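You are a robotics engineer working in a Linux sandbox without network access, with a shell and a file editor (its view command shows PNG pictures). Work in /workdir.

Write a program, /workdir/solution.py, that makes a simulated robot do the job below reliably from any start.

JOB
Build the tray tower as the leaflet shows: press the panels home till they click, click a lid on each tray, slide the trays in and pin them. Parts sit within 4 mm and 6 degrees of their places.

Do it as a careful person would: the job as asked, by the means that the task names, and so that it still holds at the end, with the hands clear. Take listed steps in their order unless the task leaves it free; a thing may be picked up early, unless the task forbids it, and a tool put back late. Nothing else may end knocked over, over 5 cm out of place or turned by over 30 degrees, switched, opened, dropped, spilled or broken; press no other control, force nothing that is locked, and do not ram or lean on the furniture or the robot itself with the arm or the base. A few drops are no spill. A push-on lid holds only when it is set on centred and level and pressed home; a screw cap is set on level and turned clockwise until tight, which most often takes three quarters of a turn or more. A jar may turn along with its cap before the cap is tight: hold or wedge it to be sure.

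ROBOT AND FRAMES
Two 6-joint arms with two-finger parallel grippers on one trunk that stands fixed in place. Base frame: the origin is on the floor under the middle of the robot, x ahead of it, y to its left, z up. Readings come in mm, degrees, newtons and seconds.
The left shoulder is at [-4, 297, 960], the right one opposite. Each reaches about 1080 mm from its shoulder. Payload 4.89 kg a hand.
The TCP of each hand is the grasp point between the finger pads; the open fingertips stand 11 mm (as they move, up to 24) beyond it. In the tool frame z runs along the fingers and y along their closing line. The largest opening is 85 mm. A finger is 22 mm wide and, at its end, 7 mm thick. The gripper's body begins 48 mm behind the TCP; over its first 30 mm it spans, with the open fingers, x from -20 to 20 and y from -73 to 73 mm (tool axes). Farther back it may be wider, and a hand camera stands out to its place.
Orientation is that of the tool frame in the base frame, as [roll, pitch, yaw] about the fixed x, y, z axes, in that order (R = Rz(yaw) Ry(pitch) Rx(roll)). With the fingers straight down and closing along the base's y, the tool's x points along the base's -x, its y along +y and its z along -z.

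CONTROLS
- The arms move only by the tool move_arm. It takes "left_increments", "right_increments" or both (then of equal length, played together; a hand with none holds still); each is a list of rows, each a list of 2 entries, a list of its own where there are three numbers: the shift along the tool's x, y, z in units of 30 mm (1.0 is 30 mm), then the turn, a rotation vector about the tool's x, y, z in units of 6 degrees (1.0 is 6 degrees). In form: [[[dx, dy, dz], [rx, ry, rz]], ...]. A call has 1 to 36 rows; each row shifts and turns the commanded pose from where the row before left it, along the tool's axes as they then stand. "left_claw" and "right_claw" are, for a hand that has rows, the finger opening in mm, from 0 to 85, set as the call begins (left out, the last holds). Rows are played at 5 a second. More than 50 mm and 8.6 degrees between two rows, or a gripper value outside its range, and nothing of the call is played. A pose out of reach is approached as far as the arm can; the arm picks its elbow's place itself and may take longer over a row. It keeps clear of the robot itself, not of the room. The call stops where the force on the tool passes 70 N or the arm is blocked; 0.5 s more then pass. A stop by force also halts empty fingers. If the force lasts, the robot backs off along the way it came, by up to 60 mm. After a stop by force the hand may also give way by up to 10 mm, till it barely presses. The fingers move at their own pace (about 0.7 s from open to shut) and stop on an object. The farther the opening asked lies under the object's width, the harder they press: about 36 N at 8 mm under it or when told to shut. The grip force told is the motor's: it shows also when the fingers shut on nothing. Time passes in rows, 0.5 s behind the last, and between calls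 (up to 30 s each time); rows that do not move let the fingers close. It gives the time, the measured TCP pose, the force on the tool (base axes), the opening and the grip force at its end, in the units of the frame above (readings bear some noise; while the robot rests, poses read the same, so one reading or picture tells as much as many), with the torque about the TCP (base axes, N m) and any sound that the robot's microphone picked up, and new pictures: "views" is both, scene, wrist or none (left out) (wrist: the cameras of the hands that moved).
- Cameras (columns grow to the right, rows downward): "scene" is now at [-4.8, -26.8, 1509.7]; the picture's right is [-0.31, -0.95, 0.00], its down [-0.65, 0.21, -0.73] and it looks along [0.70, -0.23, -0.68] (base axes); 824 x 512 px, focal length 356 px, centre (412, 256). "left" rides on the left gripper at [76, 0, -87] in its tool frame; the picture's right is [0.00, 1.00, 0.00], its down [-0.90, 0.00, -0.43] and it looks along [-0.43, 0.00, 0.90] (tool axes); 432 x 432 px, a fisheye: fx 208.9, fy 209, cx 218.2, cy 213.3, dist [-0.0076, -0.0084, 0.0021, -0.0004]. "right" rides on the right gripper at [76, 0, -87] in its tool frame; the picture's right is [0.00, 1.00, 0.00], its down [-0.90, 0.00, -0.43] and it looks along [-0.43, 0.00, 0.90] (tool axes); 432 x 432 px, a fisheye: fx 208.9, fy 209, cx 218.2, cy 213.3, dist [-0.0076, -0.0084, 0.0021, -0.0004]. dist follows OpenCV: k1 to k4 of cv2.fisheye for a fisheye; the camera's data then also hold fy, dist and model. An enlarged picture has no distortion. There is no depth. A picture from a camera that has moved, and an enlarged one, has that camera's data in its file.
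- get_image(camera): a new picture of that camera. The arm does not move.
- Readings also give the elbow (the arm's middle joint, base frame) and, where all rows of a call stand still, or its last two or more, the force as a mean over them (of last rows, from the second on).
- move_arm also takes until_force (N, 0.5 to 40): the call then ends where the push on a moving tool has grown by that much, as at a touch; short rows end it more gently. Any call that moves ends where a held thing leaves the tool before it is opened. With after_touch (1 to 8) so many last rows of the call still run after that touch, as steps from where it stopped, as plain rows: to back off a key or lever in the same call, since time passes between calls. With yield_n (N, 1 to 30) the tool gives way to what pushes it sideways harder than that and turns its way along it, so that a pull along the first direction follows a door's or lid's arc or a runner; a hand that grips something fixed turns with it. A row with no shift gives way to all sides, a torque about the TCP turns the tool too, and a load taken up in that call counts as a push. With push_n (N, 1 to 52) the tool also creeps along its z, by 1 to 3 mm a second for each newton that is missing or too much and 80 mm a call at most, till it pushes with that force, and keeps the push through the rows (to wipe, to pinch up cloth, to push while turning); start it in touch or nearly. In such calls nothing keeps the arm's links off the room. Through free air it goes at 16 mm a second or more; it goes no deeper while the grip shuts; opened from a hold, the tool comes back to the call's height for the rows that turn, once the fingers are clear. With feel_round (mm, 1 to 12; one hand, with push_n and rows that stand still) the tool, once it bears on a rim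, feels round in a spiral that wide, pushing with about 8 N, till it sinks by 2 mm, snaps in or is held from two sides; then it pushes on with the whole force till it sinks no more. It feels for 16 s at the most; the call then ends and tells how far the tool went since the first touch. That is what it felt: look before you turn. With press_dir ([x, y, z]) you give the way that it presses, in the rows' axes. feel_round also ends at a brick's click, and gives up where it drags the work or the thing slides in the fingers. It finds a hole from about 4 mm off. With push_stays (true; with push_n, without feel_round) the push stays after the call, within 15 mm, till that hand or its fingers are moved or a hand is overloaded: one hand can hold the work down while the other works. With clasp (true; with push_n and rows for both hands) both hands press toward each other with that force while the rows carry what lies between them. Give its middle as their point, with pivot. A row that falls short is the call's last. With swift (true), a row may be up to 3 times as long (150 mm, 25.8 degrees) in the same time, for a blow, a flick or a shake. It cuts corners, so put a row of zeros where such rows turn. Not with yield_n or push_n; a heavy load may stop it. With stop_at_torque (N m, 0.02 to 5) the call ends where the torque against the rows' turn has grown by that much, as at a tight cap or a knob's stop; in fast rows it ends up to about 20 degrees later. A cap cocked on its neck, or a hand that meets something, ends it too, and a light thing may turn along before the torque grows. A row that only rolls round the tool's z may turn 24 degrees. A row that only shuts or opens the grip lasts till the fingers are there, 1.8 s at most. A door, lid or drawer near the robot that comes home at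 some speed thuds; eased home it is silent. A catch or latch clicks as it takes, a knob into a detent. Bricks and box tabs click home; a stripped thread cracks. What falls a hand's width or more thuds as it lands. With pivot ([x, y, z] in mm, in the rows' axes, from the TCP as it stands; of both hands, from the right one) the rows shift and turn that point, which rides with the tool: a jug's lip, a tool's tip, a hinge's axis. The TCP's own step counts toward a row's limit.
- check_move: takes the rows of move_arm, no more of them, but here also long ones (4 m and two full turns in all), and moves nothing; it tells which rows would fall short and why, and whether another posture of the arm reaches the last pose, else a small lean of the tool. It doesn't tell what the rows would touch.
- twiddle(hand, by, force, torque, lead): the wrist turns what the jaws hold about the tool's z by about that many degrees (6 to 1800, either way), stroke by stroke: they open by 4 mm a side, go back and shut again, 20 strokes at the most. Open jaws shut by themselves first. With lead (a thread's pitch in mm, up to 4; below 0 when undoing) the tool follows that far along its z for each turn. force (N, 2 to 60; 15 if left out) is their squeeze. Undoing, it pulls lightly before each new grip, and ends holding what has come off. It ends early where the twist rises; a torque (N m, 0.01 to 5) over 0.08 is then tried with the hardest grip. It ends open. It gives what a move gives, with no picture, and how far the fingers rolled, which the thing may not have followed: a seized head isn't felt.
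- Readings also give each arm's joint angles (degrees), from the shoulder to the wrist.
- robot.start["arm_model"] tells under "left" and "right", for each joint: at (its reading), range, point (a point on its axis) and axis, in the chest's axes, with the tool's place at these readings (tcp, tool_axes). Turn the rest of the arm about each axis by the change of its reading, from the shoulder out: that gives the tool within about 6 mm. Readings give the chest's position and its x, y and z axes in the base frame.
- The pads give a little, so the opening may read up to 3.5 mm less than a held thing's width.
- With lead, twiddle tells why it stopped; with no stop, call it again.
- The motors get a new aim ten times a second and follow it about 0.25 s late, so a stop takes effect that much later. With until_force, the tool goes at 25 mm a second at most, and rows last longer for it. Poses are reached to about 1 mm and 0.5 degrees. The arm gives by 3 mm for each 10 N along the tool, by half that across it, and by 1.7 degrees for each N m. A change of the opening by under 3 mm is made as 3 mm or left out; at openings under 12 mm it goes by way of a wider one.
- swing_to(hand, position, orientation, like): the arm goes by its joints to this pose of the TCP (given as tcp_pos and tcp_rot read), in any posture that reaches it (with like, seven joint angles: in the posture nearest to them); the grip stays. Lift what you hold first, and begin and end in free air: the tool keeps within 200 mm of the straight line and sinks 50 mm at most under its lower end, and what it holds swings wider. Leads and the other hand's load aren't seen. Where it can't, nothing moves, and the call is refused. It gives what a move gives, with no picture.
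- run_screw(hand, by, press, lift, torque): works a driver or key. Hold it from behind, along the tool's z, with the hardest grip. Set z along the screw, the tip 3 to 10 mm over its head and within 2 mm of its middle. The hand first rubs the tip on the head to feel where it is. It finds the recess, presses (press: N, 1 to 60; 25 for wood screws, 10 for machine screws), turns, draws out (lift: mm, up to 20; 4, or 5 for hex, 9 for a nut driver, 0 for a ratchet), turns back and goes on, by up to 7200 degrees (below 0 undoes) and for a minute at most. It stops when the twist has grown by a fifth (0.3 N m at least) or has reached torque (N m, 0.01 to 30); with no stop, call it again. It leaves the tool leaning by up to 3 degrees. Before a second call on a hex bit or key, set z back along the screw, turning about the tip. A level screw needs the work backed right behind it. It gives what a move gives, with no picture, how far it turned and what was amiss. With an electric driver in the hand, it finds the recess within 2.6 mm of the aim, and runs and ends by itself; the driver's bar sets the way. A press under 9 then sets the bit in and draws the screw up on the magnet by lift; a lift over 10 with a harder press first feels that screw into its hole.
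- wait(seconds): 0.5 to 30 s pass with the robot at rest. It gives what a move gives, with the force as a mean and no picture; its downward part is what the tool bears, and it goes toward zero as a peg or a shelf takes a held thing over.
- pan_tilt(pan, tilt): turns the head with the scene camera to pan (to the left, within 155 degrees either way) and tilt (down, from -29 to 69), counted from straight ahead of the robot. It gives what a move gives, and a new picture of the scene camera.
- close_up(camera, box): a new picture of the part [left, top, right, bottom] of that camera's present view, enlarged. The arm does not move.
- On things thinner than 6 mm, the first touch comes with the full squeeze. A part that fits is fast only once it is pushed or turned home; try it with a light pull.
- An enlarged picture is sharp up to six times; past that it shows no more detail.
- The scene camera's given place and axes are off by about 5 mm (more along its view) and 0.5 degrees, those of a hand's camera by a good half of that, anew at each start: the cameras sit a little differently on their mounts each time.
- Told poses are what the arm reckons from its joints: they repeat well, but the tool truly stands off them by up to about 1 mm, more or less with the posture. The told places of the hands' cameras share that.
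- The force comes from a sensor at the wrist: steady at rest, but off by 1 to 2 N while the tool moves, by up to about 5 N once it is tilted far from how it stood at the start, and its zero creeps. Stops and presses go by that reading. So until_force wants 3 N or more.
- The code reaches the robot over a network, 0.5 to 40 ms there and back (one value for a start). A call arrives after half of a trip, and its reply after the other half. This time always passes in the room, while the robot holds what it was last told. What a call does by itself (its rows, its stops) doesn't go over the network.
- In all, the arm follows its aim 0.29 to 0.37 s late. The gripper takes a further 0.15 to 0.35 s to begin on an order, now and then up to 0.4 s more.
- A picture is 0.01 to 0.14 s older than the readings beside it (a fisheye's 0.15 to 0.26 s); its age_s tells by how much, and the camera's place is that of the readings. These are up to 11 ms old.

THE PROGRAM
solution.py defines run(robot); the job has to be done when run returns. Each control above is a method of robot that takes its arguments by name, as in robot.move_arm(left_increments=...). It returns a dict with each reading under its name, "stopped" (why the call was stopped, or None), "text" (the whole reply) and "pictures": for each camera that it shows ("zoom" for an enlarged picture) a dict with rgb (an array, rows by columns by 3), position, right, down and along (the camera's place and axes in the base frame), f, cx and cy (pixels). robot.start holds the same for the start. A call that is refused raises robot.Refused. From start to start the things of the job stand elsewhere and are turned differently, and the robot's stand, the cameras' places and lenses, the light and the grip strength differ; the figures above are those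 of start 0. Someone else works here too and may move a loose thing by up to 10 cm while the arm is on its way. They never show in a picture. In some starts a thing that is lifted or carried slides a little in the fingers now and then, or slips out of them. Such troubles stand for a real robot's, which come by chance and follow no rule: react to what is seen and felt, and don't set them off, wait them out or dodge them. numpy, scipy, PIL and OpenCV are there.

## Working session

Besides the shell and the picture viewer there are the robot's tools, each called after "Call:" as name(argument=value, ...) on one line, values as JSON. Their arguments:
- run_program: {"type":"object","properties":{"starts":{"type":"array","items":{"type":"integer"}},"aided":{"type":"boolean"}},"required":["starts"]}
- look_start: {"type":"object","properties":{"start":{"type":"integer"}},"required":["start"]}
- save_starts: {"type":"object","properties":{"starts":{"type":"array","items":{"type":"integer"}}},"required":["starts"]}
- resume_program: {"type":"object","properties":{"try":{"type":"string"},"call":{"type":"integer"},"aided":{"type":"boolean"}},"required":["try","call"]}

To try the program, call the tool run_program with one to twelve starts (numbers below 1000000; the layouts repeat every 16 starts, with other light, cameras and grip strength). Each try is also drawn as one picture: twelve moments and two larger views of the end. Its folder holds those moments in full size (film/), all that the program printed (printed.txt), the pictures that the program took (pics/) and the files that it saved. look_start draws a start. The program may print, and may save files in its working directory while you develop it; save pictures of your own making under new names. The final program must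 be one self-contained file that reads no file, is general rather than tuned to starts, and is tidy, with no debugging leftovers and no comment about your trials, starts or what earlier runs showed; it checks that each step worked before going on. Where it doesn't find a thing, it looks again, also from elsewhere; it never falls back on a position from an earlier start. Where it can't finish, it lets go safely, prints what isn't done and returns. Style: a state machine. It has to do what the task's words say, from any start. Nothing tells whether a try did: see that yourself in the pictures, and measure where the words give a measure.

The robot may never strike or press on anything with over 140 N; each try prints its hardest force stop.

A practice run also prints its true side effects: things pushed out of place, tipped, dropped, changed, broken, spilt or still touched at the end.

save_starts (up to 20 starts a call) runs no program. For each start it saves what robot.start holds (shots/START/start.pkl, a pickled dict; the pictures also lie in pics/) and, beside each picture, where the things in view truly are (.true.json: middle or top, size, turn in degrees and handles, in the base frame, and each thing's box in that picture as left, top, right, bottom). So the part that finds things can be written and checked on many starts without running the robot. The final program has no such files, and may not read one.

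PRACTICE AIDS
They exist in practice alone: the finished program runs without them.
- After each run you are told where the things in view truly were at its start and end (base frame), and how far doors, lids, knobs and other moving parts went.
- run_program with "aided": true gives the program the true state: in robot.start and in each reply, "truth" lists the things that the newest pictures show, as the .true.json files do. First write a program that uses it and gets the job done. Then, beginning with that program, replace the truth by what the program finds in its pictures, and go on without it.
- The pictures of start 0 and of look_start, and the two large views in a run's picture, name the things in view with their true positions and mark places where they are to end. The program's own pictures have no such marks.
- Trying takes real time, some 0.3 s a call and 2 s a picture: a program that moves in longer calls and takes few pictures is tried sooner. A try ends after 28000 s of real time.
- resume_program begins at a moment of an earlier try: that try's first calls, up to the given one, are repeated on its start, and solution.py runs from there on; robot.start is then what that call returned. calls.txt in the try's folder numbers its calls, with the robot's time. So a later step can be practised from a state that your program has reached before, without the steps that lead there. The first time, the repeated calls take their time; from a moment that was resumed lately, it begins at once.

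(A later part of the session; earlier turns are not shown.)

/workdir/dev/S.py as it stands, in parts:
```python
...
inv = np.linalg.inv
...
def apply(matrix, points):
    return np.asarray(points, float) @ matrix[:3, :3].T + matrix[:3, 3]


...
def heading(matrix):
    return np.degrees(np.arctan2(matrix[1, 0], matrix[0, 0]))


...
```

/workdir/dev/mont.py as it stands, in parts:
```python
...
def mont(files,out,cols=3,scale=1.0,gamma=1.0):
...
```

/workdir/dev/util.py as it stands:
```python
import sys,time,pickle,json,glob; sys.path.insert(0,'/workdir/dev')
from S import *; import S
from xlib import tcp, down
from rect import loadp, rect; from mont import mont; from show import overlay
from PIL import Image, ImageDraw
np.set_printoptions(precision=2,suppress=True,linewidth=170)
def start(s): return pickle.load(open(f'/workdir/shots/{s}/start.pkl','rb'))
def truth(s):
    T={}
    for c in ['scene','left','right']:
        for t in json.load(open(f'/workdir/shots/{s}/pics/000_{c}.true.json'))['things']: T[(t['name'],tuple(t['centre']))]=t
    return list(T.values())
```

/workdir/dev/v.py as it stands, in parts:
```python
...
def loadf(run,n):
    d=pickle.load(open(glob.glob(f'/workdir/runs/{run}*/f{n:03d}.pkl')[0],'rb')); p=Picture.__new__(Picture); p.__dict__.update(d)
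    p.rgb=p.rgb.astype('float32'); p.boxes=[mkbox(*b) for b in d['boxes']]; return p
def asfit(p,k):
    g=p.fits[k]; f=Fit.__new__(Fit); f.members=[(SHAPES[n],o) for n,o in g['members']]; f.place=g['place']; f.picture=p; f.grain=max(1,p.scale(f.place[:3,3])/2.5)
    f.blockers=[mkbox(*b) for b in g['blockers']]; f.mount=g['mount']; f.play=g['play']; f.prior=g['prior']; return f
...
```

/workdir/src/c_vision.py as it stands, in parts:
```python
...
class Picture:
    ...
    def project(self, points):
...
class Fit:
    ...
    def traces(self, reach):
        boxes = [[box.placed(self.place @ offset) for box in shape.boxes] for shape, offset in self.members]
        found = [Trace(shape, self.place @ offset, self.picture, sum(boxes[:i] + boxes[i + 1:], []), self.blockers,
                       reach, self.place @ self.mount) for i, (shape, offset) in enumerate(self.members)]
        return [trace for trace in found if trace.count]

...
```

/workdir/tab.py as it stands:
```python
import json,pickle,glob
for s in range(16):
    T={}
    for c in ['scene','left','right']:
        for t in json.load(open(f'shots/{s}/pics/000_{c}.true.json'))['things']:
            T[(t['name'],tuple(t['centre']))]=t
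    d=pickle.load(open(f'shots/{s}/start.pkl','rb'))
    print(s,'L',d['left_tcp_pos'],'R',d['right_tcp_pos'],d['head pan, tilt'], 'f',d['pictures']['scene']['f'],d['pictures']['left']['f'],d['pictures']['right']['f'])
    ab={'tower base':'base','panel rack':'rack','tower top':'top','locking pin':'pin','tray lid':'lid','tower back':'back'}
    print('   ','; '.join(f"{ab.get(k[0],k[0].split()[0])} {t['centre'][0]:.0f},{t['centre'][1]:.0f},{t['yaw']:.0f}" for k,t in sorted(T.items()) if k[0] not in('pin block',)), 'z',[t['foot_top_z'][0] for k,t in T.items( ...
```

View /workdir/runs/015_start32/film.png

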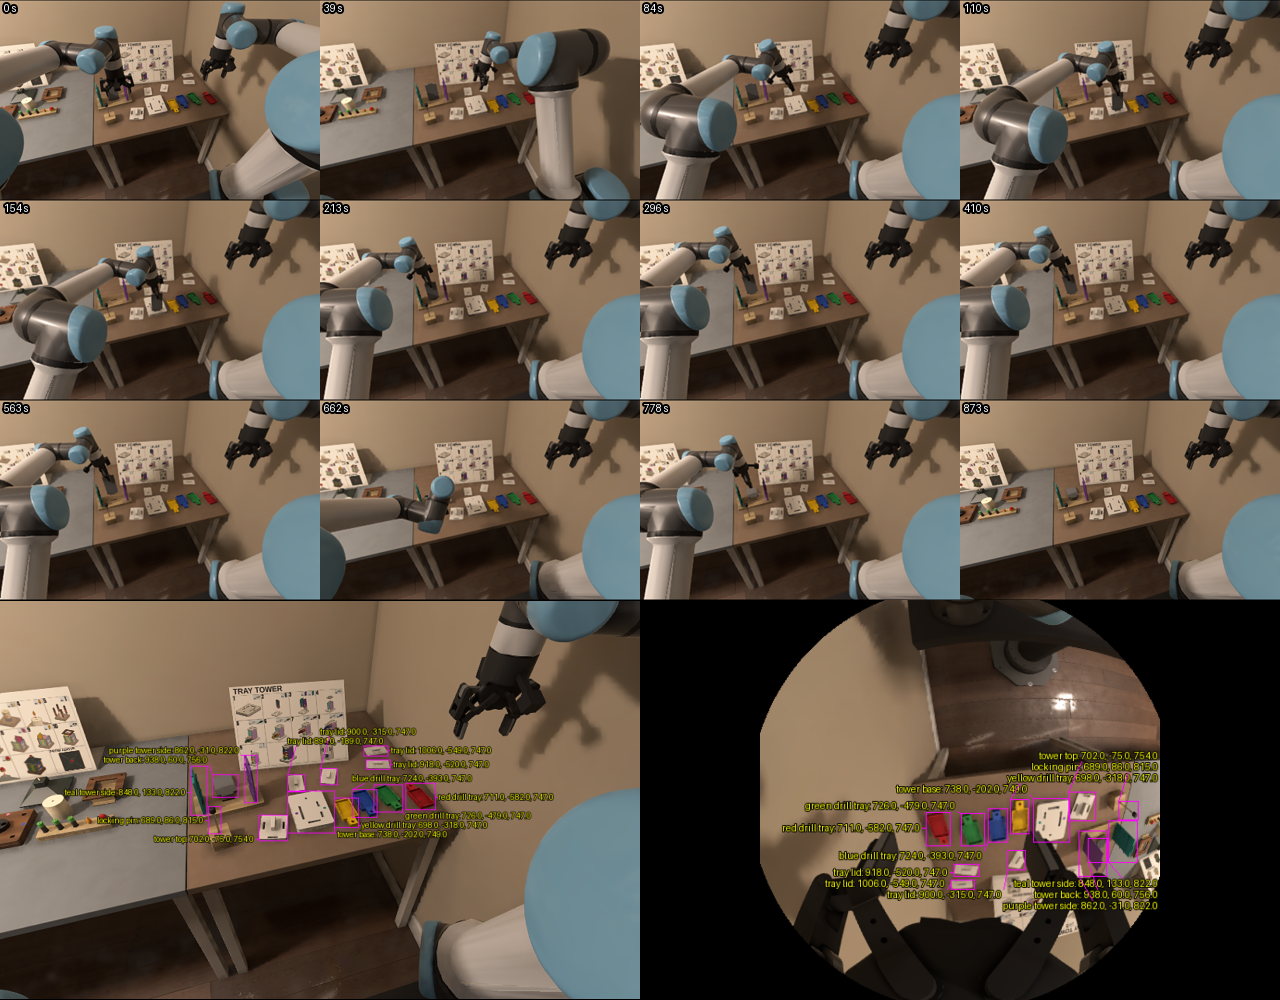

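View /workdir/runs/015_start34/film.png

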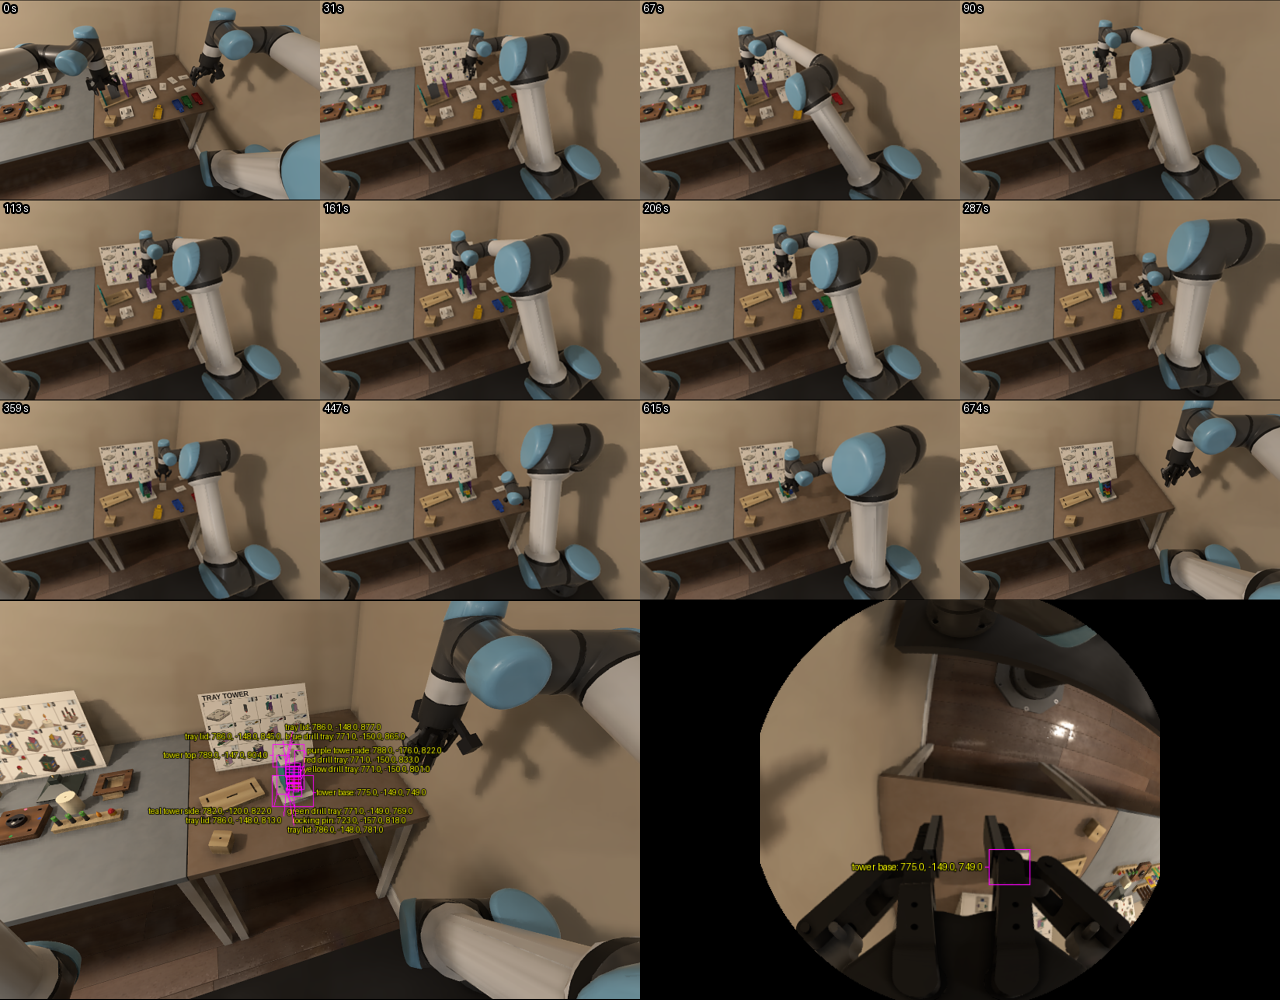

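```bash
cd /workdir; grep -n -A12 -- "-- PRESS" runs/015_start34/printed.txt | grep -E "press|snap|PRESS" | head -60; cd dev; python3 - <<'E'
from v import *
for run,ns in (('015_start32',(12,13,14,15,16)),('015_start34',(8,9,10,11))):
  for n in ns:
    p=loadf(run,n)
    for g in p.fits: print(run,n,g['name'],g['place'][:3,3],'%.1f'%heading(g['place']),g['place'][:3,2])
E
python3 v.py 015_start32 12 13 14 15 16 17
```

```text
55:   -- PRESS 73.50 
56-   press [ 0.33 -0.33 10.25] [-0.5 -0.7  0.2] 5.90 0 
57-   press [ 0.05 -0.09  5.75] [-0.3 -0.3  0. ] 5.90 0 
58-   press [-0.06 -0.18  1.95] [ 0.  -0.4  0.5] 5.90 0 
59-   press [ 0.22 -0.31  0.85] [-0.4 -0.5  4.9] 5.90 0 
60-     * move_arm None ['heard: snap']
61-   press [0.34 0.13 0.14] [-0.7  0.6  7.4] 5.90 1 
76:   -- PRESS 111.50 
77-   press [-0.36 -0.23 10.66] [-0.2 -0.1  0.5] 5.90 0 
78-   press [-0.15 -0.15  5.86] [-0.6 -0.1  0.8] 5.90 0 
79-   press [-0.13 -0.05  1.56] [ 0.2 -0.1  1.1] 5.90 0 
80-   press [-0.11  0.15  1.26] [-0.8  0.4  5.4] 5.90 0 
81-   press [-0.17  0.23  1.16] [-1.9  0.1 10.8] 5.90 0 
82-     * move_arm None ['heard: snap']
83-   press [-0.43 -0.88 -0.04] [-4.8 -1.1 15.6] 5.90 1 
98:   -- PRESS 149.60 
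99-   press [-0.21 -0.51  9.97] [ 0.1 -0.4 -0.1] 5.90 0 
100-   press [-0.29 -0.16  9.97] [-1.6 -0.7  7.8] 5.90 0 
101-   press [-0.25 -0.24 10.07] [-3.8 -1.1 16.8] 5.90 0 
102-press: the teal does not click home
110:   -- PRESS 162.70 
111-   press [ 0.06  0.38 10.71] [-0.1  0.2  0.8] 5.90 0 
112-   press [-0.12  0.98  5.42] [0.3 0.4 0.4] 5.90 0 
113-   press [-0.74  1.07  2.71] [-0.3  0.2  1.2] 5.90 0 
114-   press [-0.73  0.85  0.12] [ 0.4 -0.4  1.8] 5.90 0 
115-   press [-0.62  0.7  -0.19] [-1.4 -0.1  8.7] 5.90 0 
116-     * move_arm None ['heard: snap']
117-   press [-0.83  1.01 -1.08] [-2.6 -0.6 10.8] 5.90 1 
132:   -- PRESS 205.90 
133-   press [-0.22 -0.37  6.57] [-0.7 -0.2  0.2] 14.00 0 
134-   press [ 0.19 -0.26  2.07] [-0.3 -0.8 -0.3] 14.00 0 
135-   press [ 0.19 -0.32  1.77] [-0.6 -1.   4.2] 14.00 0 
136-   press [ 0.2  -0.22  1.67] [-1.7 -1.2  9.9] 14.00 0 
137-   press [ 0.1  -0.15  1.57] [-3.  -1.6 15.5] 14.00 0 
138-   press [ 0.09 -0.18  1.57] [-4.3 -1.9 21.2] 14.00 0 
139-   press [ 0.04 -0.21  1.47] [-6.  -2.6 26.3] 14.00 0 
140-     * move_arm None ['heard: snap']
141-   press [ 0.09 -0.18  0.37] [-6.1 -2.6 30.5] 14.00 1 
156:   -- PRESS 245.30 
157-   press [0.43 0.06 4.53] [-0.7  0.4  5. ] 36.00 0 
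158-   press [-0.07  1.27  3.93] [-2.4  1.8 11.8] 36.00 0 
159-   press [0.19 1.11 3.63] [-2.2 -0.1 15.9] 36.00 0 
160-   press [-0.21  1.07  3.23] [-3.1  2.5 24.6] 36.00 0 
161-   press [-0.21  1.17  3.23] [-5.6 -0.6 31.1] 36.00 0 
162-   press [-0.15  1.16  2.94] [-7.3 -0.7 37.6] 36.00 0 
163-   press [-0.25  1.32  2.84] [-9.2 -0.7 45.4] 36.00 0 
164-   press [-0.09  1.31  2.54] [-10.8  -0.9  51.9] 36.00 0 
165-   press [-0.09  1.51  2.34] [-12.8  -1.3  59. ] 36.00 0 
166-press: the lid 1 does not click home
174:   -- PRESS 267.60 
175-   press [-0.28 -0.13  4.34] [-1.4  0.7  6.6] 36.00 0 
176-   press [0.01 0.83 4.04] [-2.5  1.8 13.3] 36.00 0 
177-   press [-0.08  0.93  3.54] [ 0.1 -0.7 18.2] 36.00 0 
178-   press [-0.04  0.78  3.34] [-1.1  2.  25.9] 36.00 0 
179-   press [-0.04  0.88  3.24] [-5.1 -0.8 33.1] 36.00 0 
180-   press [-0.04  0.98  3.14] [-7.3 -0.2 40. ] 36.00 0 
181-   press [-0.03  1.03  3.04] [-8.7 -0.7 45.3] 36.00 0 
182-   press [-0.03  1.13  3.04] [-10.   -1.   51.5] 36.00 0 
183-   press [-0.03  1.23  2.94] [-12.   -1.   59.6] 36.00 0 
184-press: the lid 1 does not click home
015_start32 12 ('locate', 'rack') [855.2   51.39 740.31] -85.1 [-0. -0.  1.]
015_start32 13 ('load', 'back') [ 680.19 -204.63  803.33] 0.7 [0. 0. 1.]
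015_start32 13 ('locate', 'base') [ 739.36 -204.66  740.68] 90.4 [-0.  0.  1.]
015_start32 14 ('load', 'back') [ 680.94 -204.45  776.34] 0.6 [0. 0. 1.]
015_start32 14 ('locate', 'base') [ 739.02 -204.79  740.28] 90.4 [-0.  0.  1.]
015_start32 15 ('load', 'back') [ 680.12 -201.44  803.  ] 0.0 [ 0.   -0.01  1.  ]
015_start32 15 ('locate', 'base') [ 738.73 -201.59  740.21] 89.7 [-0.  0.  1.]
015_start32 16 ('load', 'back') [ 679.83 -199.56  774.93] -0.3 [ 0.   -0.01  1.  ]
015_start32 16 ('locate', 'base') [ 738.37 -201.81  740.29] 89.7 [-0.  0.  1.]
015_start34 8 ('locate', 'rack') [784.66  77.15 739.25] -75.0 [0. 0. 1.]
015_start34 9 ('load', 'back') [ 830.88 -142.15  800.17] 6.4 [ 0. -0.  1.]
015_start34 9 ('locate', 'base') [ 772.51 -149.7   738.35] -83.4 [-0.  0.  1.]
015_start34 10 ('load', 'back') [ 830.11 -142.73  773.75] 6.5 [-0.  0.  1.]
015_start34 10 ('locate', 'base') [ 772.68 -150.1   738.91] -83.4 [0. 0. 1.]
015_start34 11 ('locate', 'base') [ 772.39 -150.18  738.88] -83.4 [0. 0. 1.]
```

View /workdir/m0.png

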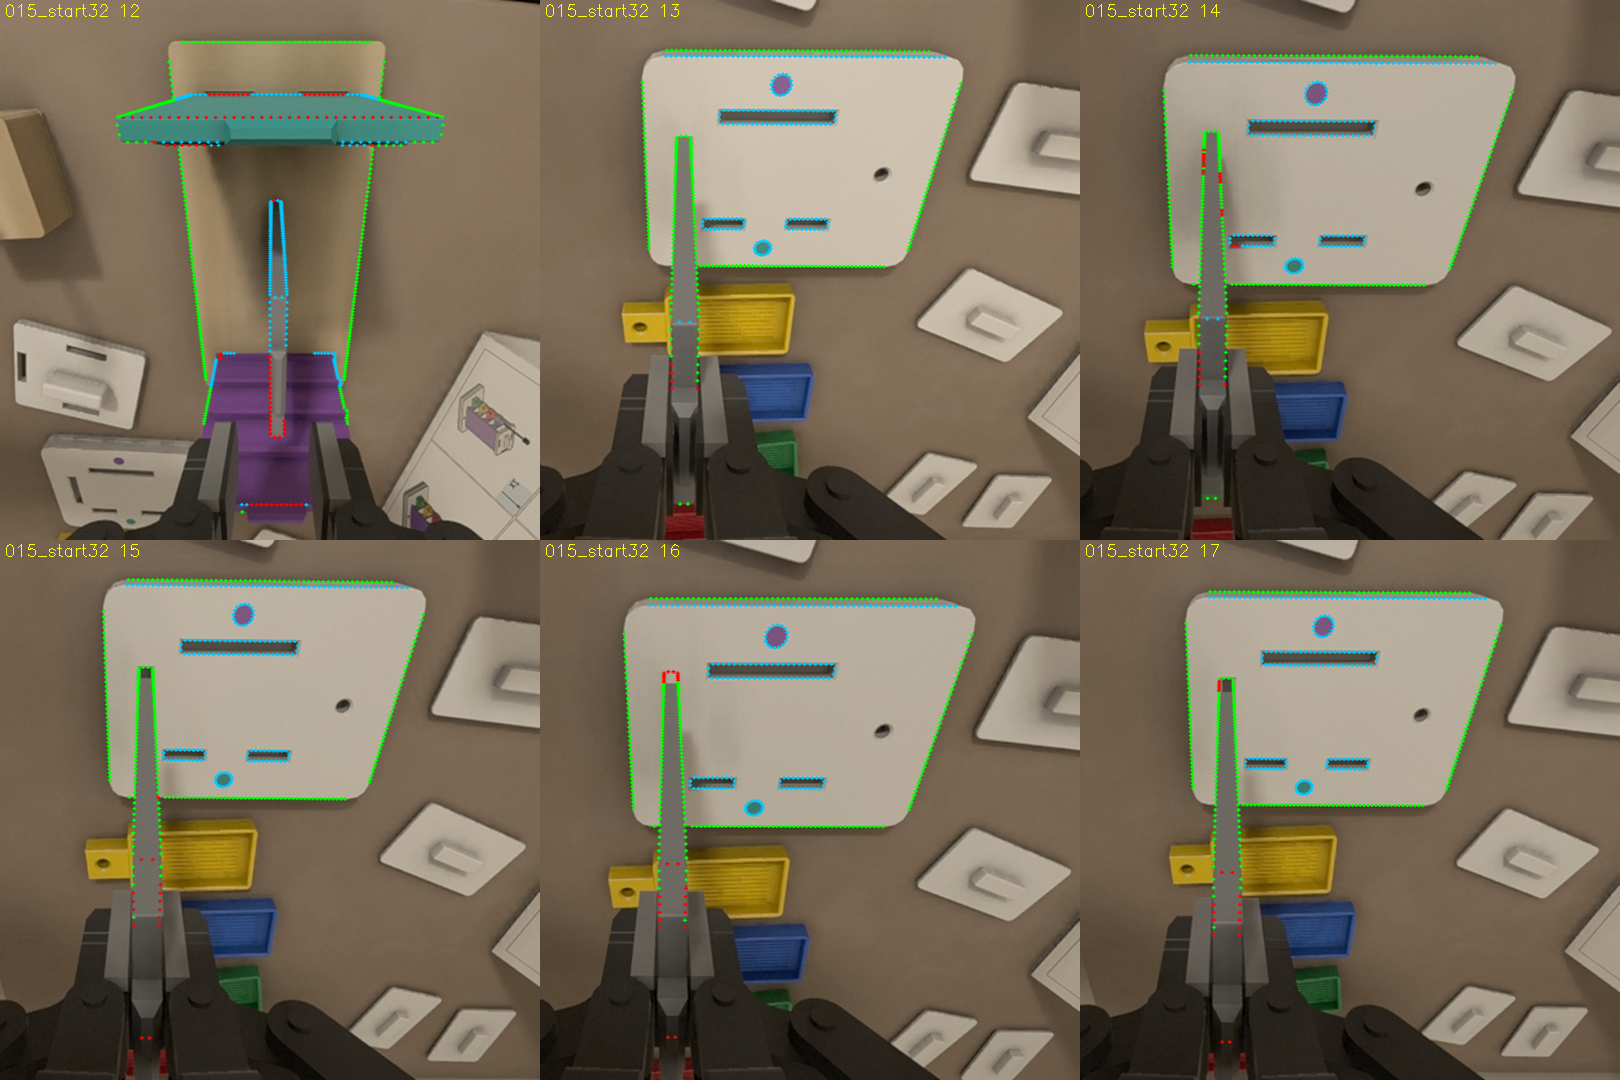

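```bash
cd /workdir; sed -n 86,110p runs/015_start34/printed.txt | cut -c1-160;echo ...; sed -n 142,235p runs/015_start34/printed.txt | grep -v "  press \[" | cut -c1-160; python3 tab.py | head -60
```

```text
   locate base [-0.13 -1.01  0.19 -0.09] 1.00 0.93 206 [0.06 0.07 0.04] #15.0
   -- PLAN 129.30 
   move teal base right (10, 6, 24, 1.0, False) 18.88 30.00 
   -- PICK 129.30 
   locate rack [-0.19  0.17  0.11  0.03] 1.00 0.96 191 [0.07 0.07 0.04] #16.0
   grip 5.90 [ 0.5 -0.7  0. ] 
   lift 5.90 [-0.1  0.  -0.7] 
   -- CARRY 144.80 
   load teal firm [-0.5   0.06  1.08 -0.   -0.54  0.02] 0.87 0.91 0.90 110 #17.0
   locate base [-0.08 -0.11 -0.34  0.06] 0.75 0.87 157 [0.08 0.1  0.07] #17.1
   load teal firm [-0.18 -0.24  0.29 -0.03 -0.12  0.  ] 0.84 0.89 0.89 110 #18.0
   locate base [0.07 0.25 0.25 0.04] 1.00 0.90 156 [0.08 0.07 0.08] #18.1
   -- PRESS 149.60 
   press [-0.21 -0.51  9.97] [ 0.1 -0.4 -0.1] 5.90 0 
   press [-0.29 -0.16  9.97] [-1.6 -0.7  7.8] 5.90 0 
   press [-0.25 -0.24 10.07] [-3.8 -1.1 16.8] 5.90 0 
press: the teal does not click home
   -- RECOVER 157.50 
   -- PLAN 159.60 
   -- CARRY 159.60 
   load teal firm [-0.18 -0.    0.15 -0.07 -0.07  0.02] 0.86 0.90 0.90 110 #19.0
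   locate base [-0.14  0.01  0.22 -0.05] 0.90 0.93 157 [0.07 0.09 0.07] #19.1
   load teal firm [ 0.13  0.08 -0.06 -0.01  0.04 -0.01] 0.83 0.89 0.89 110 #20.0
   locate base [-0.02 -0.   -0.21 -0.01] 0.99 0.88 155 [0.07 0.07 0.08] #20.1
   -- PRESS 162.70 
...
   -- RELEASE 218.50 
   -- CHECK 223.30 
   locate base [-0.03  0.19  0.6   0.08] 1.00 0.93 154 [0.09 0.07 0.07] #25.0
   -- PLAN 223.30 
   move lid 1 green right (10, 36, 53, 3.0, False) 30.00 18.75 
   -- PICK 223.30 
   locate lid 1 [-0.55  0.18 -1.13  0.03] 1.00 1.00 96 [0.12 0.07 0.14] #26.0
   grip 36.00 [-0.7  0.   0.6] 
   lift 36.00 [-0.7 -0.4 -0.2] 
   -- CARRY 240.40 
   load lid 1 firm [-0.01 -0.21 -0.14  0.   -0.03  0.16] 1.00 1.00 1.00 74 #27.0
   locate green [ 0.99 -0.09 -1.7  -0.1 ] 1.00 1.00 75 [0.12 0.09 0.12] #27.1
   load lid 1 firm [ 0.04 -0.23 -0.19  0.04 -0.   -0.01] 1.00 1.00 1.00 74 #28.0
   locate green [ 0.71 -1.07 -1.23  0.01] 1.00 1.00 70 [0.33 0.36 0.15] #28.1
   -- PRESS 245.30 
press: the lid 1 does not click home
   -- RECOVER 261.70 
   -- PLAN 264.30 
   -- CARRY 264.30 
   load lid 1 firm [ 0.79  0.1  -1.33 -0.02 -3.18  0.02] 1.00 1.00 1.00 73 #29.0
   locate green [-2.01  2.01  1.02 -0.56] 1.00 1.00 75 [0.11 0.08 0.12] #29.1
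   load lid 1 firm [ 0.54  0.04  0.1  -0.04 -0.43  0.02] 1.00 1.00 1.00 74 #30.0
   locate green [ 0.64 -0.39 -1.06  0.06] 1.00 1.00 70 [0.31 0.37 0.15] #30.1
   -- PRESS 267.60 
press: the lid 1 does not click home
   -- RECOVER 284.10 
   -- PLAN 286.70 
   -- CARRY 286.70 
   load lid 1 firm [ 0.82  0.01 -0.39  0.03 -3.15 -0.08] 1.00 1.00 1.00 73 #31.0
   locate green [-1.75  1.15  0.73 -0.24] 1.00 1.00 75 [0.11 0.09 0.11] #31.1
   load lid 1 firm [ 0.23  0.1  -0.29 -0.03 -0.47  0.01] 1.00 1.00 1.00 73 #32.0
   locate green [ 0.56 -0.56 -0.65  0.03] 1.00 1.00 70 [0.25 0.34 0.14] #32.1
   -- PRESS 290.00 
     * move_arm None ['heard: snap']
   -- RELEASE 301.60 
   -- CHECK 306.30 
   locate green [-0.91  0.92  1.28 -0.35] 1.00 1.00 123 [0.09 0.06 0.09] #33.0
   -- PLAN 306.30 
   move green base right (25, 26, 40, 3.5, False) 5.58 6.51 
   -- PICK 306.30 
   locate green [-0.58  0.13  0.36  0.46] 0.95 0.89 115 [0.06 0.22 0.07] #34.0
   grip 25.90 [-0.6  0.7  0.4] 
   lift 25.90 [-0.6  0.2 -0.9] 
   -- CARRY 323.20 
   locate base [-0.09 -0.51 -0.63 -0.07] 0.99 0.93 152 [0.06 0.08 0.08] #35.0
   load green firm [-0.32  0.12 -1.2   0.    0.04 -0.02] 1.00 0.79 0.79 27 #36.0
   load green firm [ 0.33 -0.29  0.28  0.07 -0.09 -0.06] 1.00 0.84 0.84 28 #37.0
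   -- SLIDE 334.10 
   slide [  0.01 -64.12   1.67] [-0.45 -1.26 -0.2 ] None 
   midway base [ 0.53  1.29  0.03  0.   -0.01 -0.03] 1.00 0.62 76 [0.15 0.52 0.25] #38.0
   slide [0.26 1.39 2.43] [-1.03 -1.89 -0.1 ] None 
   down [0.09 1.5  1.17] [ 0.8 -0.4  3.5] 
   -- RELEASE 344.60 
   -- CHECK 348.60 
   locate base [-0.21  1.35  0.33 -0.09] 0.87 0.80 169 [0.06 0.08 0.08] #39.0
   tray green [-0.21  1.02  0.05  0.   -0.   -0.31] 1.00 0.80 85 [0.51 0.2  0.48] #39.1
   -- PLAN 350.60 
   move lid 3 yellow right (0, 12, 29, 0.0, False) 18.54 20.00 
   -- PICK 350.60 
   locate lid 3 [-0.6  -0.   -0.19  0.12] 1.00 1.00 78 [0.07 0.12 0.18] #40.0
   grip 11.90 [-0.2 -0.5  0.5] 
   lift 11.90 [-0.3  0.  -0.6] 
   -- CARRY 366.90 
   load lid 3 firm [-0.29 -0.11  0.06  0.03  0.42 -0.  ] 0.90 0.90 0.90 59 #41.0
   locate yellow [-0.57 -0.92 -0.74  0.61] 0.98 0.98 50 [0.25 0.06 0.24] #41.1
   load lid 3 firm [-0.59  0.04 -0.11  0.   -0.01 -0.02] 0.97 0.97 0.92 59 #42.0
   locate yellow [-0.34  0.32  0.17  0.28] 1.00 1.00 45 [0.33 0.06 0.32] #42.1
   -- PRESS 372.80 
0 L [560.3, 10.0, 1034.4] R [485.6, -465.8, 1001.6] [-18.3, 42.9] f 356.3 208.9 208.9
    blue 724,-393,-87; green 726,-479,-80; pin 689,86,-82; rack 855,51,-85; purple 862,-31,-85; red 711,-582,95; teal 848,133,-85; back 855,51,-85; base 738,-205,90; top 702,-75,76; lid 894,-189,-97; lid 900,-315,-114; lid 918,-520,163; lid 1006,-549,-2; yellow 698,-318,-88 z [740.0]
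1 L [315.5, 789.0, 1002.2] R [559.3, 33.3, 1061.9] [30.6, 45.8] f 422.2 208.9 208.9
    blue 698,286,-41; green 752,204,-53; pin 349,574,-17; rack 496,707,-53; purple 546,641,-53; red 786,77,-31; roof 233,986,-45; teal 447,773,-53; back 496,707,-53; base 639,518,-39; top 459,407,-49; lid 738,452,-38; lid 807,398,-49; lid 894,333,-29; lid 980,287,138; yellow 606,316,149 z [740.0]
2 L [545.0, 130.2, 998.8] R [411.2, -381.0, 1004.4] [-8.6, 46.3] f 313.8 208.9 208.9
    blue 585,-344,-84; green 601,-421,-89; pin 576,125,-109; rack 785,77,-76; purple 805,-3,-76; red 609,-510,-91; teal 764,157,-76; back 785,77,-76; base 773,-150,-83; top 633,22,93; lid 753,-429,8; lid 822,-302,-106; lid 874,-405,108; lid 885,-514,-180; yellow 574,-188,65 z [740.0]
3 L [468.1, -76.5, 1037.0] R [408.2, -589.2, 982.3] [-25.6, 44.4] f 332.3 208.9 208.9
    blue 554,-700,-9; green 613,-580,-86; pin 689,-82,-62; purple 830,-227,-82; red 701,-729,-74; teal 808,-63,-82; back 819,-145,-82; base 748,-346,-84; top 582,-188,6; lid 691,-470,-79; lid 830,-553,-69; lid 832,-461,-85; lid 842,-681,-60; yellow 583,-417,-15 z [740.0]
4 L [641.0, 89.5, 999.6] R [465.4, -409.0, 997.0] [-15.7, 44.4] f 392.8 208.9 208.9
    blue 616,-405,-98; green 667,-485,-90; pin 656,82,-71; rack 820,18,-79; purple 835,-63,-79; red 595,-568,94; teal 805,99,-79; back 820,18,-79; base 748,-193,-82; top 654,-47,111; lid 742,-313,-87; lid 818,-567,-124; lid 864,-476,-92; lid 889,-401,-86; yellow 580,-274,76 z [740.0]
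5 L [552.8, 91.6, 1011.0] R [521.2, -419.5, 1031.4] [-11.3, 43.6] f 342.4 208.9 208.9
    blue 656,-374,-88; green 694,-458,-86; pin 611,64,-106; rack 881,59,-97; purple 871,-23,-97; red 692,-564,82; teal 891,141,-97; back 881,59,-97; base 797,-143,-90; top 638,-108,-151; lid 827,-354,-113; lid 868,-245,-89; lid 871,-497,-146; lid 986,-352,126; yellow 629,-237,83 z [740.0]
6 L [559.6, -25.3, 1028.7] R [548.6, -447.4, 1065.0] [-17.5, 44.3] f 311.2 208.9 208.9
    blue 678,-445,81; green 729,-536,-90; pin 690,30,-63; rack 864,-4,-93; purple 860,-86,-93; red 699,-637,-87; teal 867,79,-93; back 864,-4,-93; base 822,-223,-109; top 639,-96,-108; lid 795,-362,97; lid 815,-450,-86; lid 898,-532,-94; lid 913,-624,-105; yellow 638,-321,134 z [740.0]
7 L [642.3, 77.0, 997.9] R [415.0, -376.3, 999.9] [-12.3, 46.3] f 337.7 208.9 208.9
    blue 629,-363,90; green 670,-446,-91; pin 664,158,-103; rack 783,83,-86; purple 788,0,-86; red 563,-534,-92; teal 778,165,-86; back 783,83,-86; base 749,-136,-95; top 595,15,44; lid 811,-444,-94; lid 853,-265,-179; lid 908,-395,-2; lid 953,-532,90; yellow 684,-264,-70 z [740.0]
8 L [640.8, 89.0, 982.3] R [451.2, -408.0, 1072.7] [-13.9, 43.9] f 396.1 208.9 208.9
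    blue 638,-354,-90; green 656,-430,-89; pin 613,85,-88; rack 836,71,-89; purple 836,-11,-89; red 649,-530,61; teal 835,154,-89; back 836,71,-89; base 823,-122,87; top 629,-83,-164; lid 795,-359,-68; lid 801,-249,-80; lid 914,-417,-95; lid 976,-521,-30; yellow 618,-249,74 z [740.0]
9 L [556.3, 66.7, 1036.1] R [425.0, -365.3, 1086.4] [-9.6, 45.6] f 353.9 208.9 208.9
    blue 630,-341,-113; green 747,-448,-89; pin 611,106,-107; rack 792,30,-103; purple 773,-51,-103; red 605,-446,-105; teal 811,110,-103; back 792,30,-103; base 819,-205,19; top 593,-28,-23; lid 573,-165,90; lid 826,-351,-88; lid 864,-540,-174; lid 954,-541,3; yellow 678,-215,8 z [740.0]
10 L [559.9, 33.3, 1066.7] R [405.9, -385.7, 1066.7] [-11.5, 45.8] f 340.7 208.9 208.9
    blue 654,-331,4; green 684,-442,-91; pin 670,142,-66; rack 814,75,-102; purple 796,-6,-102; red 590,-538,-119; teal 832,155,-102; back 814,75,-102; base 814,-170,7; top 590,10,-100; lid 654,-122,153; lid 748,-334,-78; lid 868,-392,-14; lid 884,-502,-102; yellow 567,-221,96 z [740.0]
11 L [554.6, 80.9, 1057.7] R [490.2, -457.5, 984.0] [-15.6, 44.0] f 313.2 208.9 208.9
    blue 684,-406,9; green 675,-535,-104; pin 624,49,-52; rack 816,-2,-77; purple 835,-83,-77; red 720,-654,64; teal 797,78,-77; back 816,-2,-77; base 773,-217,-75; top 603,-102,-158; lid 575,-301,85; lid 824,-524,-86; lid 878,-429,-91; lid 968,-532,8; yellow 852,-349,101 z [740.0]
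12 L [644.8, 47.3, 986.8] R [431.9, -357.0, 1066.7] [-11.8, 44.4] f 307.1 208.9 208.9
    blue 767,-334,-85; green 754,-422,-92; pin 701,119,-76; rack 850,97,-82; purple 862,15,-82; red 795,-514,-75; teal 839,179,-82; back 850,97,-82; base 786,-127,-76; top 626,-30,-86; lid 635,-412,170; lid 899,-257,-106; lid 912,-359,-10; lid 990,-505,2; yellow 679,-255,90 z [740.0]
13 L [473.5, -29.8, 1013.2] R [542.3, -566.9, 1032.3] [-27.4, 45.7] f 316.8 208.9 208.9
    blue 660,-445,-92; green 601,-532,95; pin 644,31,-85; rack 817,-55,-90; purple 816,-137,-90; red 635,-628,77; teal 817,28,-90; back 817,-55,-90; base 717,-252,-93; top 639,-79,113; lid 569,-344,33; lid 811,-491,-111; lid 812,-591,-64; lid 843,-396,-89; yellow 697,-362,-93 z [740.0]
14 L [559.9, 24.9, 1088.5] R [437.2, -350.8, 1052.1] [-19.4, 46.8] f 309.9 208.9 208.9
    blue 615,-402,105; green 584,-503,-86; pin 650,102,-54; rack 799,43,-81; purple 812,-38,-81; red 626,-579,-89; teal 786,125,-81; back 799,43,-81; base 693,-191,-100; top 625,-21,-78; lid 769,-583,-76; lid 771,-397,-79; lid 809,-488,-81; lid 845,-309,-92; yellow 667,-315,-90 z [740.0]
15 L [434.2, 479.5, 1036.0] R [560.7, 23.8, 1034.2] [30.4, 45.3] f 340.6 208.9 208.9
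    blue 1038,433,50; green 815,270,-45; pin 392,578,-79; rack 552,750,-30; purple 624,710,-30; red 818,146,142; teal 480,791,-30; back 552,750,-30; base 693,564,-42; top 498,499,113; lid 599,422,-5; lid 774,451,-55; lid 873,413,-62; lid 940,271,-18; yellow 674,319,-1 z [740.0]
```

```bash
cd /workdir; sed -n 111,420p runs/015_start32/printed.txt | grep -vE "locate (rack|block|yellow|blue|leaf|top|lid|table|green|red)" | cut -c1-140 | awk '/down \[/{n++; if(n%4)next} {print}' | head -90
```

```text
   press [  0.81  -0.   -10.48] [ 0.9 -0.3  0.7] 6.00 0 
   press [  0.95  -0.2  -12.88] [ 0.3 -0.8  2.4] 6.00 0 
press: the back does not click home
   -- RECOVER 179.10 
   -- SEARCH 184.30 
   locate base [-0.25  0.55 -0.14  0.27] 0.77 0.90 166 [0.28 0.36 0.23] #19.6
   -- PLAN 187.00 
   -- CARRY 187.00 
   load back firm [-0.85 -0.47  0.74 -0.18 -0.47 -0.05] 0.72 0.71 0.70 122 #20.0
   -- LAY 191.70 
   down [ 0.27  0.11 28.62] [0.7 0.  0.2] 
   down [0.75 0.07 8.62] [1.  0.  0.8] 
   down [ 1.01  0.15 -3.58] [0.6 0.6 0.7] 
lay: the back meets something as it is put down
   -- RECOVER 214.40 
   -- SEARCH 219.00 
   locate base [-0.24 -0.75 -0.82  0.38] 1.00 1.00 188 [0.67 0.2  0.27] #21.4
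   -- PLAN 222.30 
   -- CARRY 222.30 
   load back firm [0.1  0.14 0.6  0.06 0.42 0.01] 0.76 0.75 0.75 122 #22.0
   -- LAY 225.90 
   down [-0.7  -0.84 37.88] [-0.1  0.  -0.6] 
   down [-0.31 -0.77 18.58] [-0.1  0.2 -0.8] 
   down [ 0.5  -0.54 -0.92] [-0.3 -0.2  0. ] 
lay: the back meets something as it is put down
   -- RECOVER 249.70 
   -- SEARCH 254.20 
   locate base [-0.69 -0.51 -1.04  0.38] 1.00 1.00 188 [0.67 0.2  0.26] #23.4
   -- PLAN 257.50 
   -- CARRY 257.50 
   load back firm [0.42 0.43 0.15 0.12 0.54 0.05] 0.74 0.73 0.71 124 #24.0
   -- LAY 261.10 
   down [ 0.39  0.02 43.18] [ 0.3 -0.4 -1.3] 
   down [ 0.48  0.13 23.58] [-0.4  0.  -0.6] 
   down [-0.5   0.73  4.28] [ 0.4  0.  -0.3] 
   down [-0.3   0.21 -5.62] [-0.5 -0.2 -0.8] 
lay: the back meets something as it is put down
   -- RECOVER 281.70 
   -- SEARCH 286.40 
   locate base [ 0.43 -0.77 -0.52  0.05] 1.00 1.00 172 [0.42 0.18 0.22] #25.4
   -- PLAN 291.00 
   -- CARRY 291.00 
   load back firm [-0.11 -0.49  0.36 -0.13 -0.21 -0.06] 0.72 0.71 0.71 124 #26.0
   -- LAY 295.80 
   down [-0.29 -0.43 27.99] [0.2 0.4 1. ] 
   down [-1.08  0.19  8.59] [0.7 0.1 0.2] 
   down [-1.13 -0.13 -3.71] [ 0.8 -0.4  1. ] 
lay: the back meets something as it is put down
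   -- RECOVER 320.50 
   -- SEARCH 325.10 
   locate base [-1.57 -0.03 -0.94  0.15] 0.95 0.98 188 [0.83 0.22 0.29] #27.3
   -- PLAN 328.60 
   -- CARRY 328.60 
   load back firm [0.27 0.23 0.09 0.03 0.33 0.04] 0.72 0.71 0.71 124 #28.0
   -- LAY 332.20 
   down [-0.18 -0.34 37.72] [-0.2  0.2  0.1] 
   down [-1.27  0.05 18.22] [ 0.  -0.2  0.2] 
   down [-1.08  0.23 -0.58] [ 0.3  0.  -0.1] 
lay: the back meets something as it is put down
   -- RECOVER 356.00 
   -- SEARCH 360.80 
   locate base [-0.36 -0.02  0.32  0.15] 1.00 1.00 71 [0.19 0.47 0.28] #29.6
   -- PLAN 367.10 
   -- CARRY 367.10 
   load back firm [-0.82 -0.4   0.17 -0.27 -0.33 -0.01] 0.65 0.64 0.62 121 #30.0
   -- LAY 373.70 
   down [-0.53  0.14 42.9 ] [-1.1  0.2  0.4] 
   down [-1.31  0.71 22.89] [-0.1 -0.1  0.4] 
   down [-1.59  0.04  2.89] [-1.6  0.2  0.9] 
   down [-1.35  0.22 -4.51] [-1.1 -0.3  0.7] 
lay: the back meets something as it is put down
   -- RECOVER 398.40 
   -- SEARCH 403.00 
   locate base [-2.29 -0.26 -1.5  -0.11] 0.74 0.85 182 [1.2  0.42 0.39] #31.3
   -- PLAN 406.70 
   -- CARRY 406.70 
   load back firm [0.2  0.19 0.28 0.15 0.61 0.  ] 0.74 0.73 0.70 122 #32.0
   -- LAY 410.50 
   down [-0.43  0.46 33.2 ] [-0.7  0.  -0.5] 
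   down [-0.16  0.44 13.4 ] [-0.3  0.5  0.1] 
   down [-0.37  0.86 -2.4 ] [-0.3  0.6 -0.1] 
lay: the back meets something as it is put down
   -- RECOVER 434.30 
   -- SEARCH 439.10 
   locate base [ 0.18 -0.21  0.26 -0.07] 1.00 1.00 74 [0.18 0.46 0.23] #33.7
   -- PLAN 447.90 
   -- CARRY 447.90 
   load back firm [ 0.39  0.    0.07  0.08  0.29 -0.02] 0.73 0.71 0.75 124 #34.0
   -- LAY 455.50 
   down [ 0.37  0.02 38.21] [ 0.1 -0.1  0.4] 
```

```bash
cd /workdir/dev; python3 - <<'E'
from v import *
ims=[]
for run,n in (('015_start32',13),('015_start32',15),('015_start34',9),('015_start34',13),('015_start34',17)):
    p=loadf(run,n); f=asfit(p,0); px=np.vstack([t.pixels for t in f.traces(2)])
    c=px[:,0].mean(); z=2.2
    raw=cv2.resize((255*(p.rgb/255)**.6).astype('uint8'),None,fx=z,fy=z,interpolation=cv2.INTER_CUBIC)
    ims.append(Image.fromarray(raw).crop((int(c*z-150),0,int(c*z+150),950)))
mont(ims,'/workdir/m0.png',5)
E
```

```text
(no output)
```

View /workdir/m0.png

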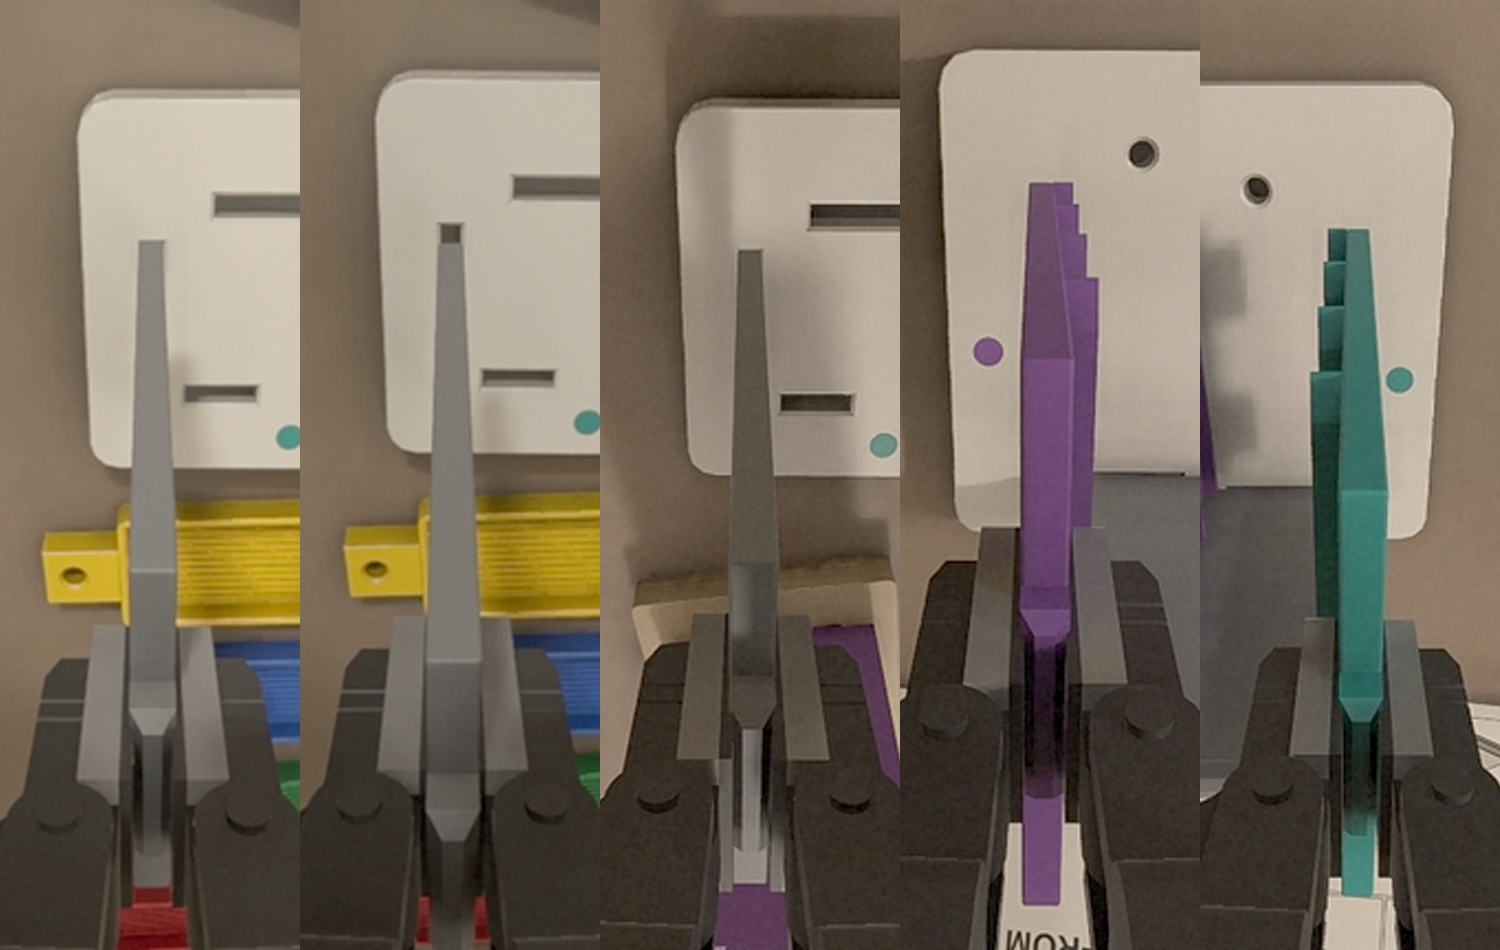

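```bash
cd /workdir; cat > dev/sub.py <<'E'
def sub(f,a,b):
    f='/workdir/src/'+f; s=open(f).read(); assert s.count(a)==1,(f,a,s.count(a)); open(f,'w').write(s.replace(a,b))
def between(f,a,b,new):
    f='/workdir/src/'+f; s=open(f).read(); i=s.index(a); j=s.index(b,i); open(f,'w').write(s[:i]+new+s[j:])
E
cd dev; python3 - <<'E'
from v import *
# measure cross edges of the head tab: where do rays of the visible cross edges fall, in the panel's frame
for run,n in (('015_start32',13),('015_start34',9),('015_start34',13),('015_start34',17)):
    p=loadf(run,n); f=asfit(p,0); P=f.prior
    sgn=np.sign(apply(inv(P),p.eye)[1]); w={'back':34}.get(p.fits[0]['members'][0][0],45)
    pts=np.array([[0,sgn*w,0],[0,sgn*w,132],[0,sgn*15,132],[0,sgn*15,136],[0,sgn*15,137.5],[0,sgn*13,139.5],[0,-sgn*13,139.5],[0,-sgn*w,132]])
    px=p.project(apply(P,pts)); print(run,n,px[:,1].round(1))
    col=int(round(px[1,0])); L=np.log(p.rgb[:,col-2:col+3].mean((1,2))+10); d=L[2:]-L[:-2]
    print('   ',[(i+1,round(float(d[i]),2)) for i in range(1,len(d)-1) if abs(d[i])>.05 and abs(d[i])>=abs(d[i-1]) and abs(d[i])>abs(d[i+1]) and px[0,1]-10<i<px[-1,1]+12])
E
```

```text
015_start32 13 [107.4 255.4 306.2 316.4 320.4 330.7 385.5 401. ]
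    [(109, -0.58), (260, -0.38), (310, 0.17), (321, 0.2), (334, -0.67), (338, -0.05), (362, -0.05), (372, 0.05), (379, 0.1), (381, 0.11), (389, 0.17), (403, -0.66), (410, 0.59), (412, -0.3)]
015_start34 9 [112.8 255.  307.  317.2 321.2 331.5 386.4 401.5]
    [(107, -0.05), (113, -1.12), (175, -0.09), (188, -0.06), (255, -0.19), (286, -0.09), (289, -0.07), (293, -0.08), (299, -0.05), (304, -0.07), (307, 0.3), (311, 0.08), (315, 0.09), (321, -0.05), (331, 0.79), (353, 0.06), (362, 0.07), (387, 0.09), (401, -1.23)]
015_start34 13 [ 82.6 161.8 265.  273.6 277.  287.9 360.5 410.9]
    [(83, -0.88), (85, 0.05), (163, 0.21), (219, -0.05), (266, -0.21), (270, 0.05), (274, 0.05), (277, 0.27), (289, -0.32), (294, -0.43), (300, -0.05), (303, -0.07), (307, -0.09), (310, -0.09), (315, -0.08), (319, -0.08), (321, 0.11), (328, -0.09), (332, 0.1), (334, -0.07), (339, -0.08), (341, 0.08), (348, 0.19), (351, 0.14), (354, 0.16), (362, 0.62), (409, -0.17), (411, 0.99)]
015_start34 17 [103.3 222.7 305.1 314.6 318.4 328.1 379.2 407.9]
    [(104, -1.01), (222, 0.33), (225, -0.09), (284, -0.06), (296, -0.06), (305, -0.16), (317, 0.25), (320, -0.08), (328, -0.94), (338, -0.08), (341, -0.06), (344, -0.06), (351, 0.05), (354, -0.05), (356, 0.08), (364, 0.1), (367, 0.13), (369, 0.26), (374, 0.14), (377, 0.08), (379, 0.36), (388, 0.06), (408, 0.76)]
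```

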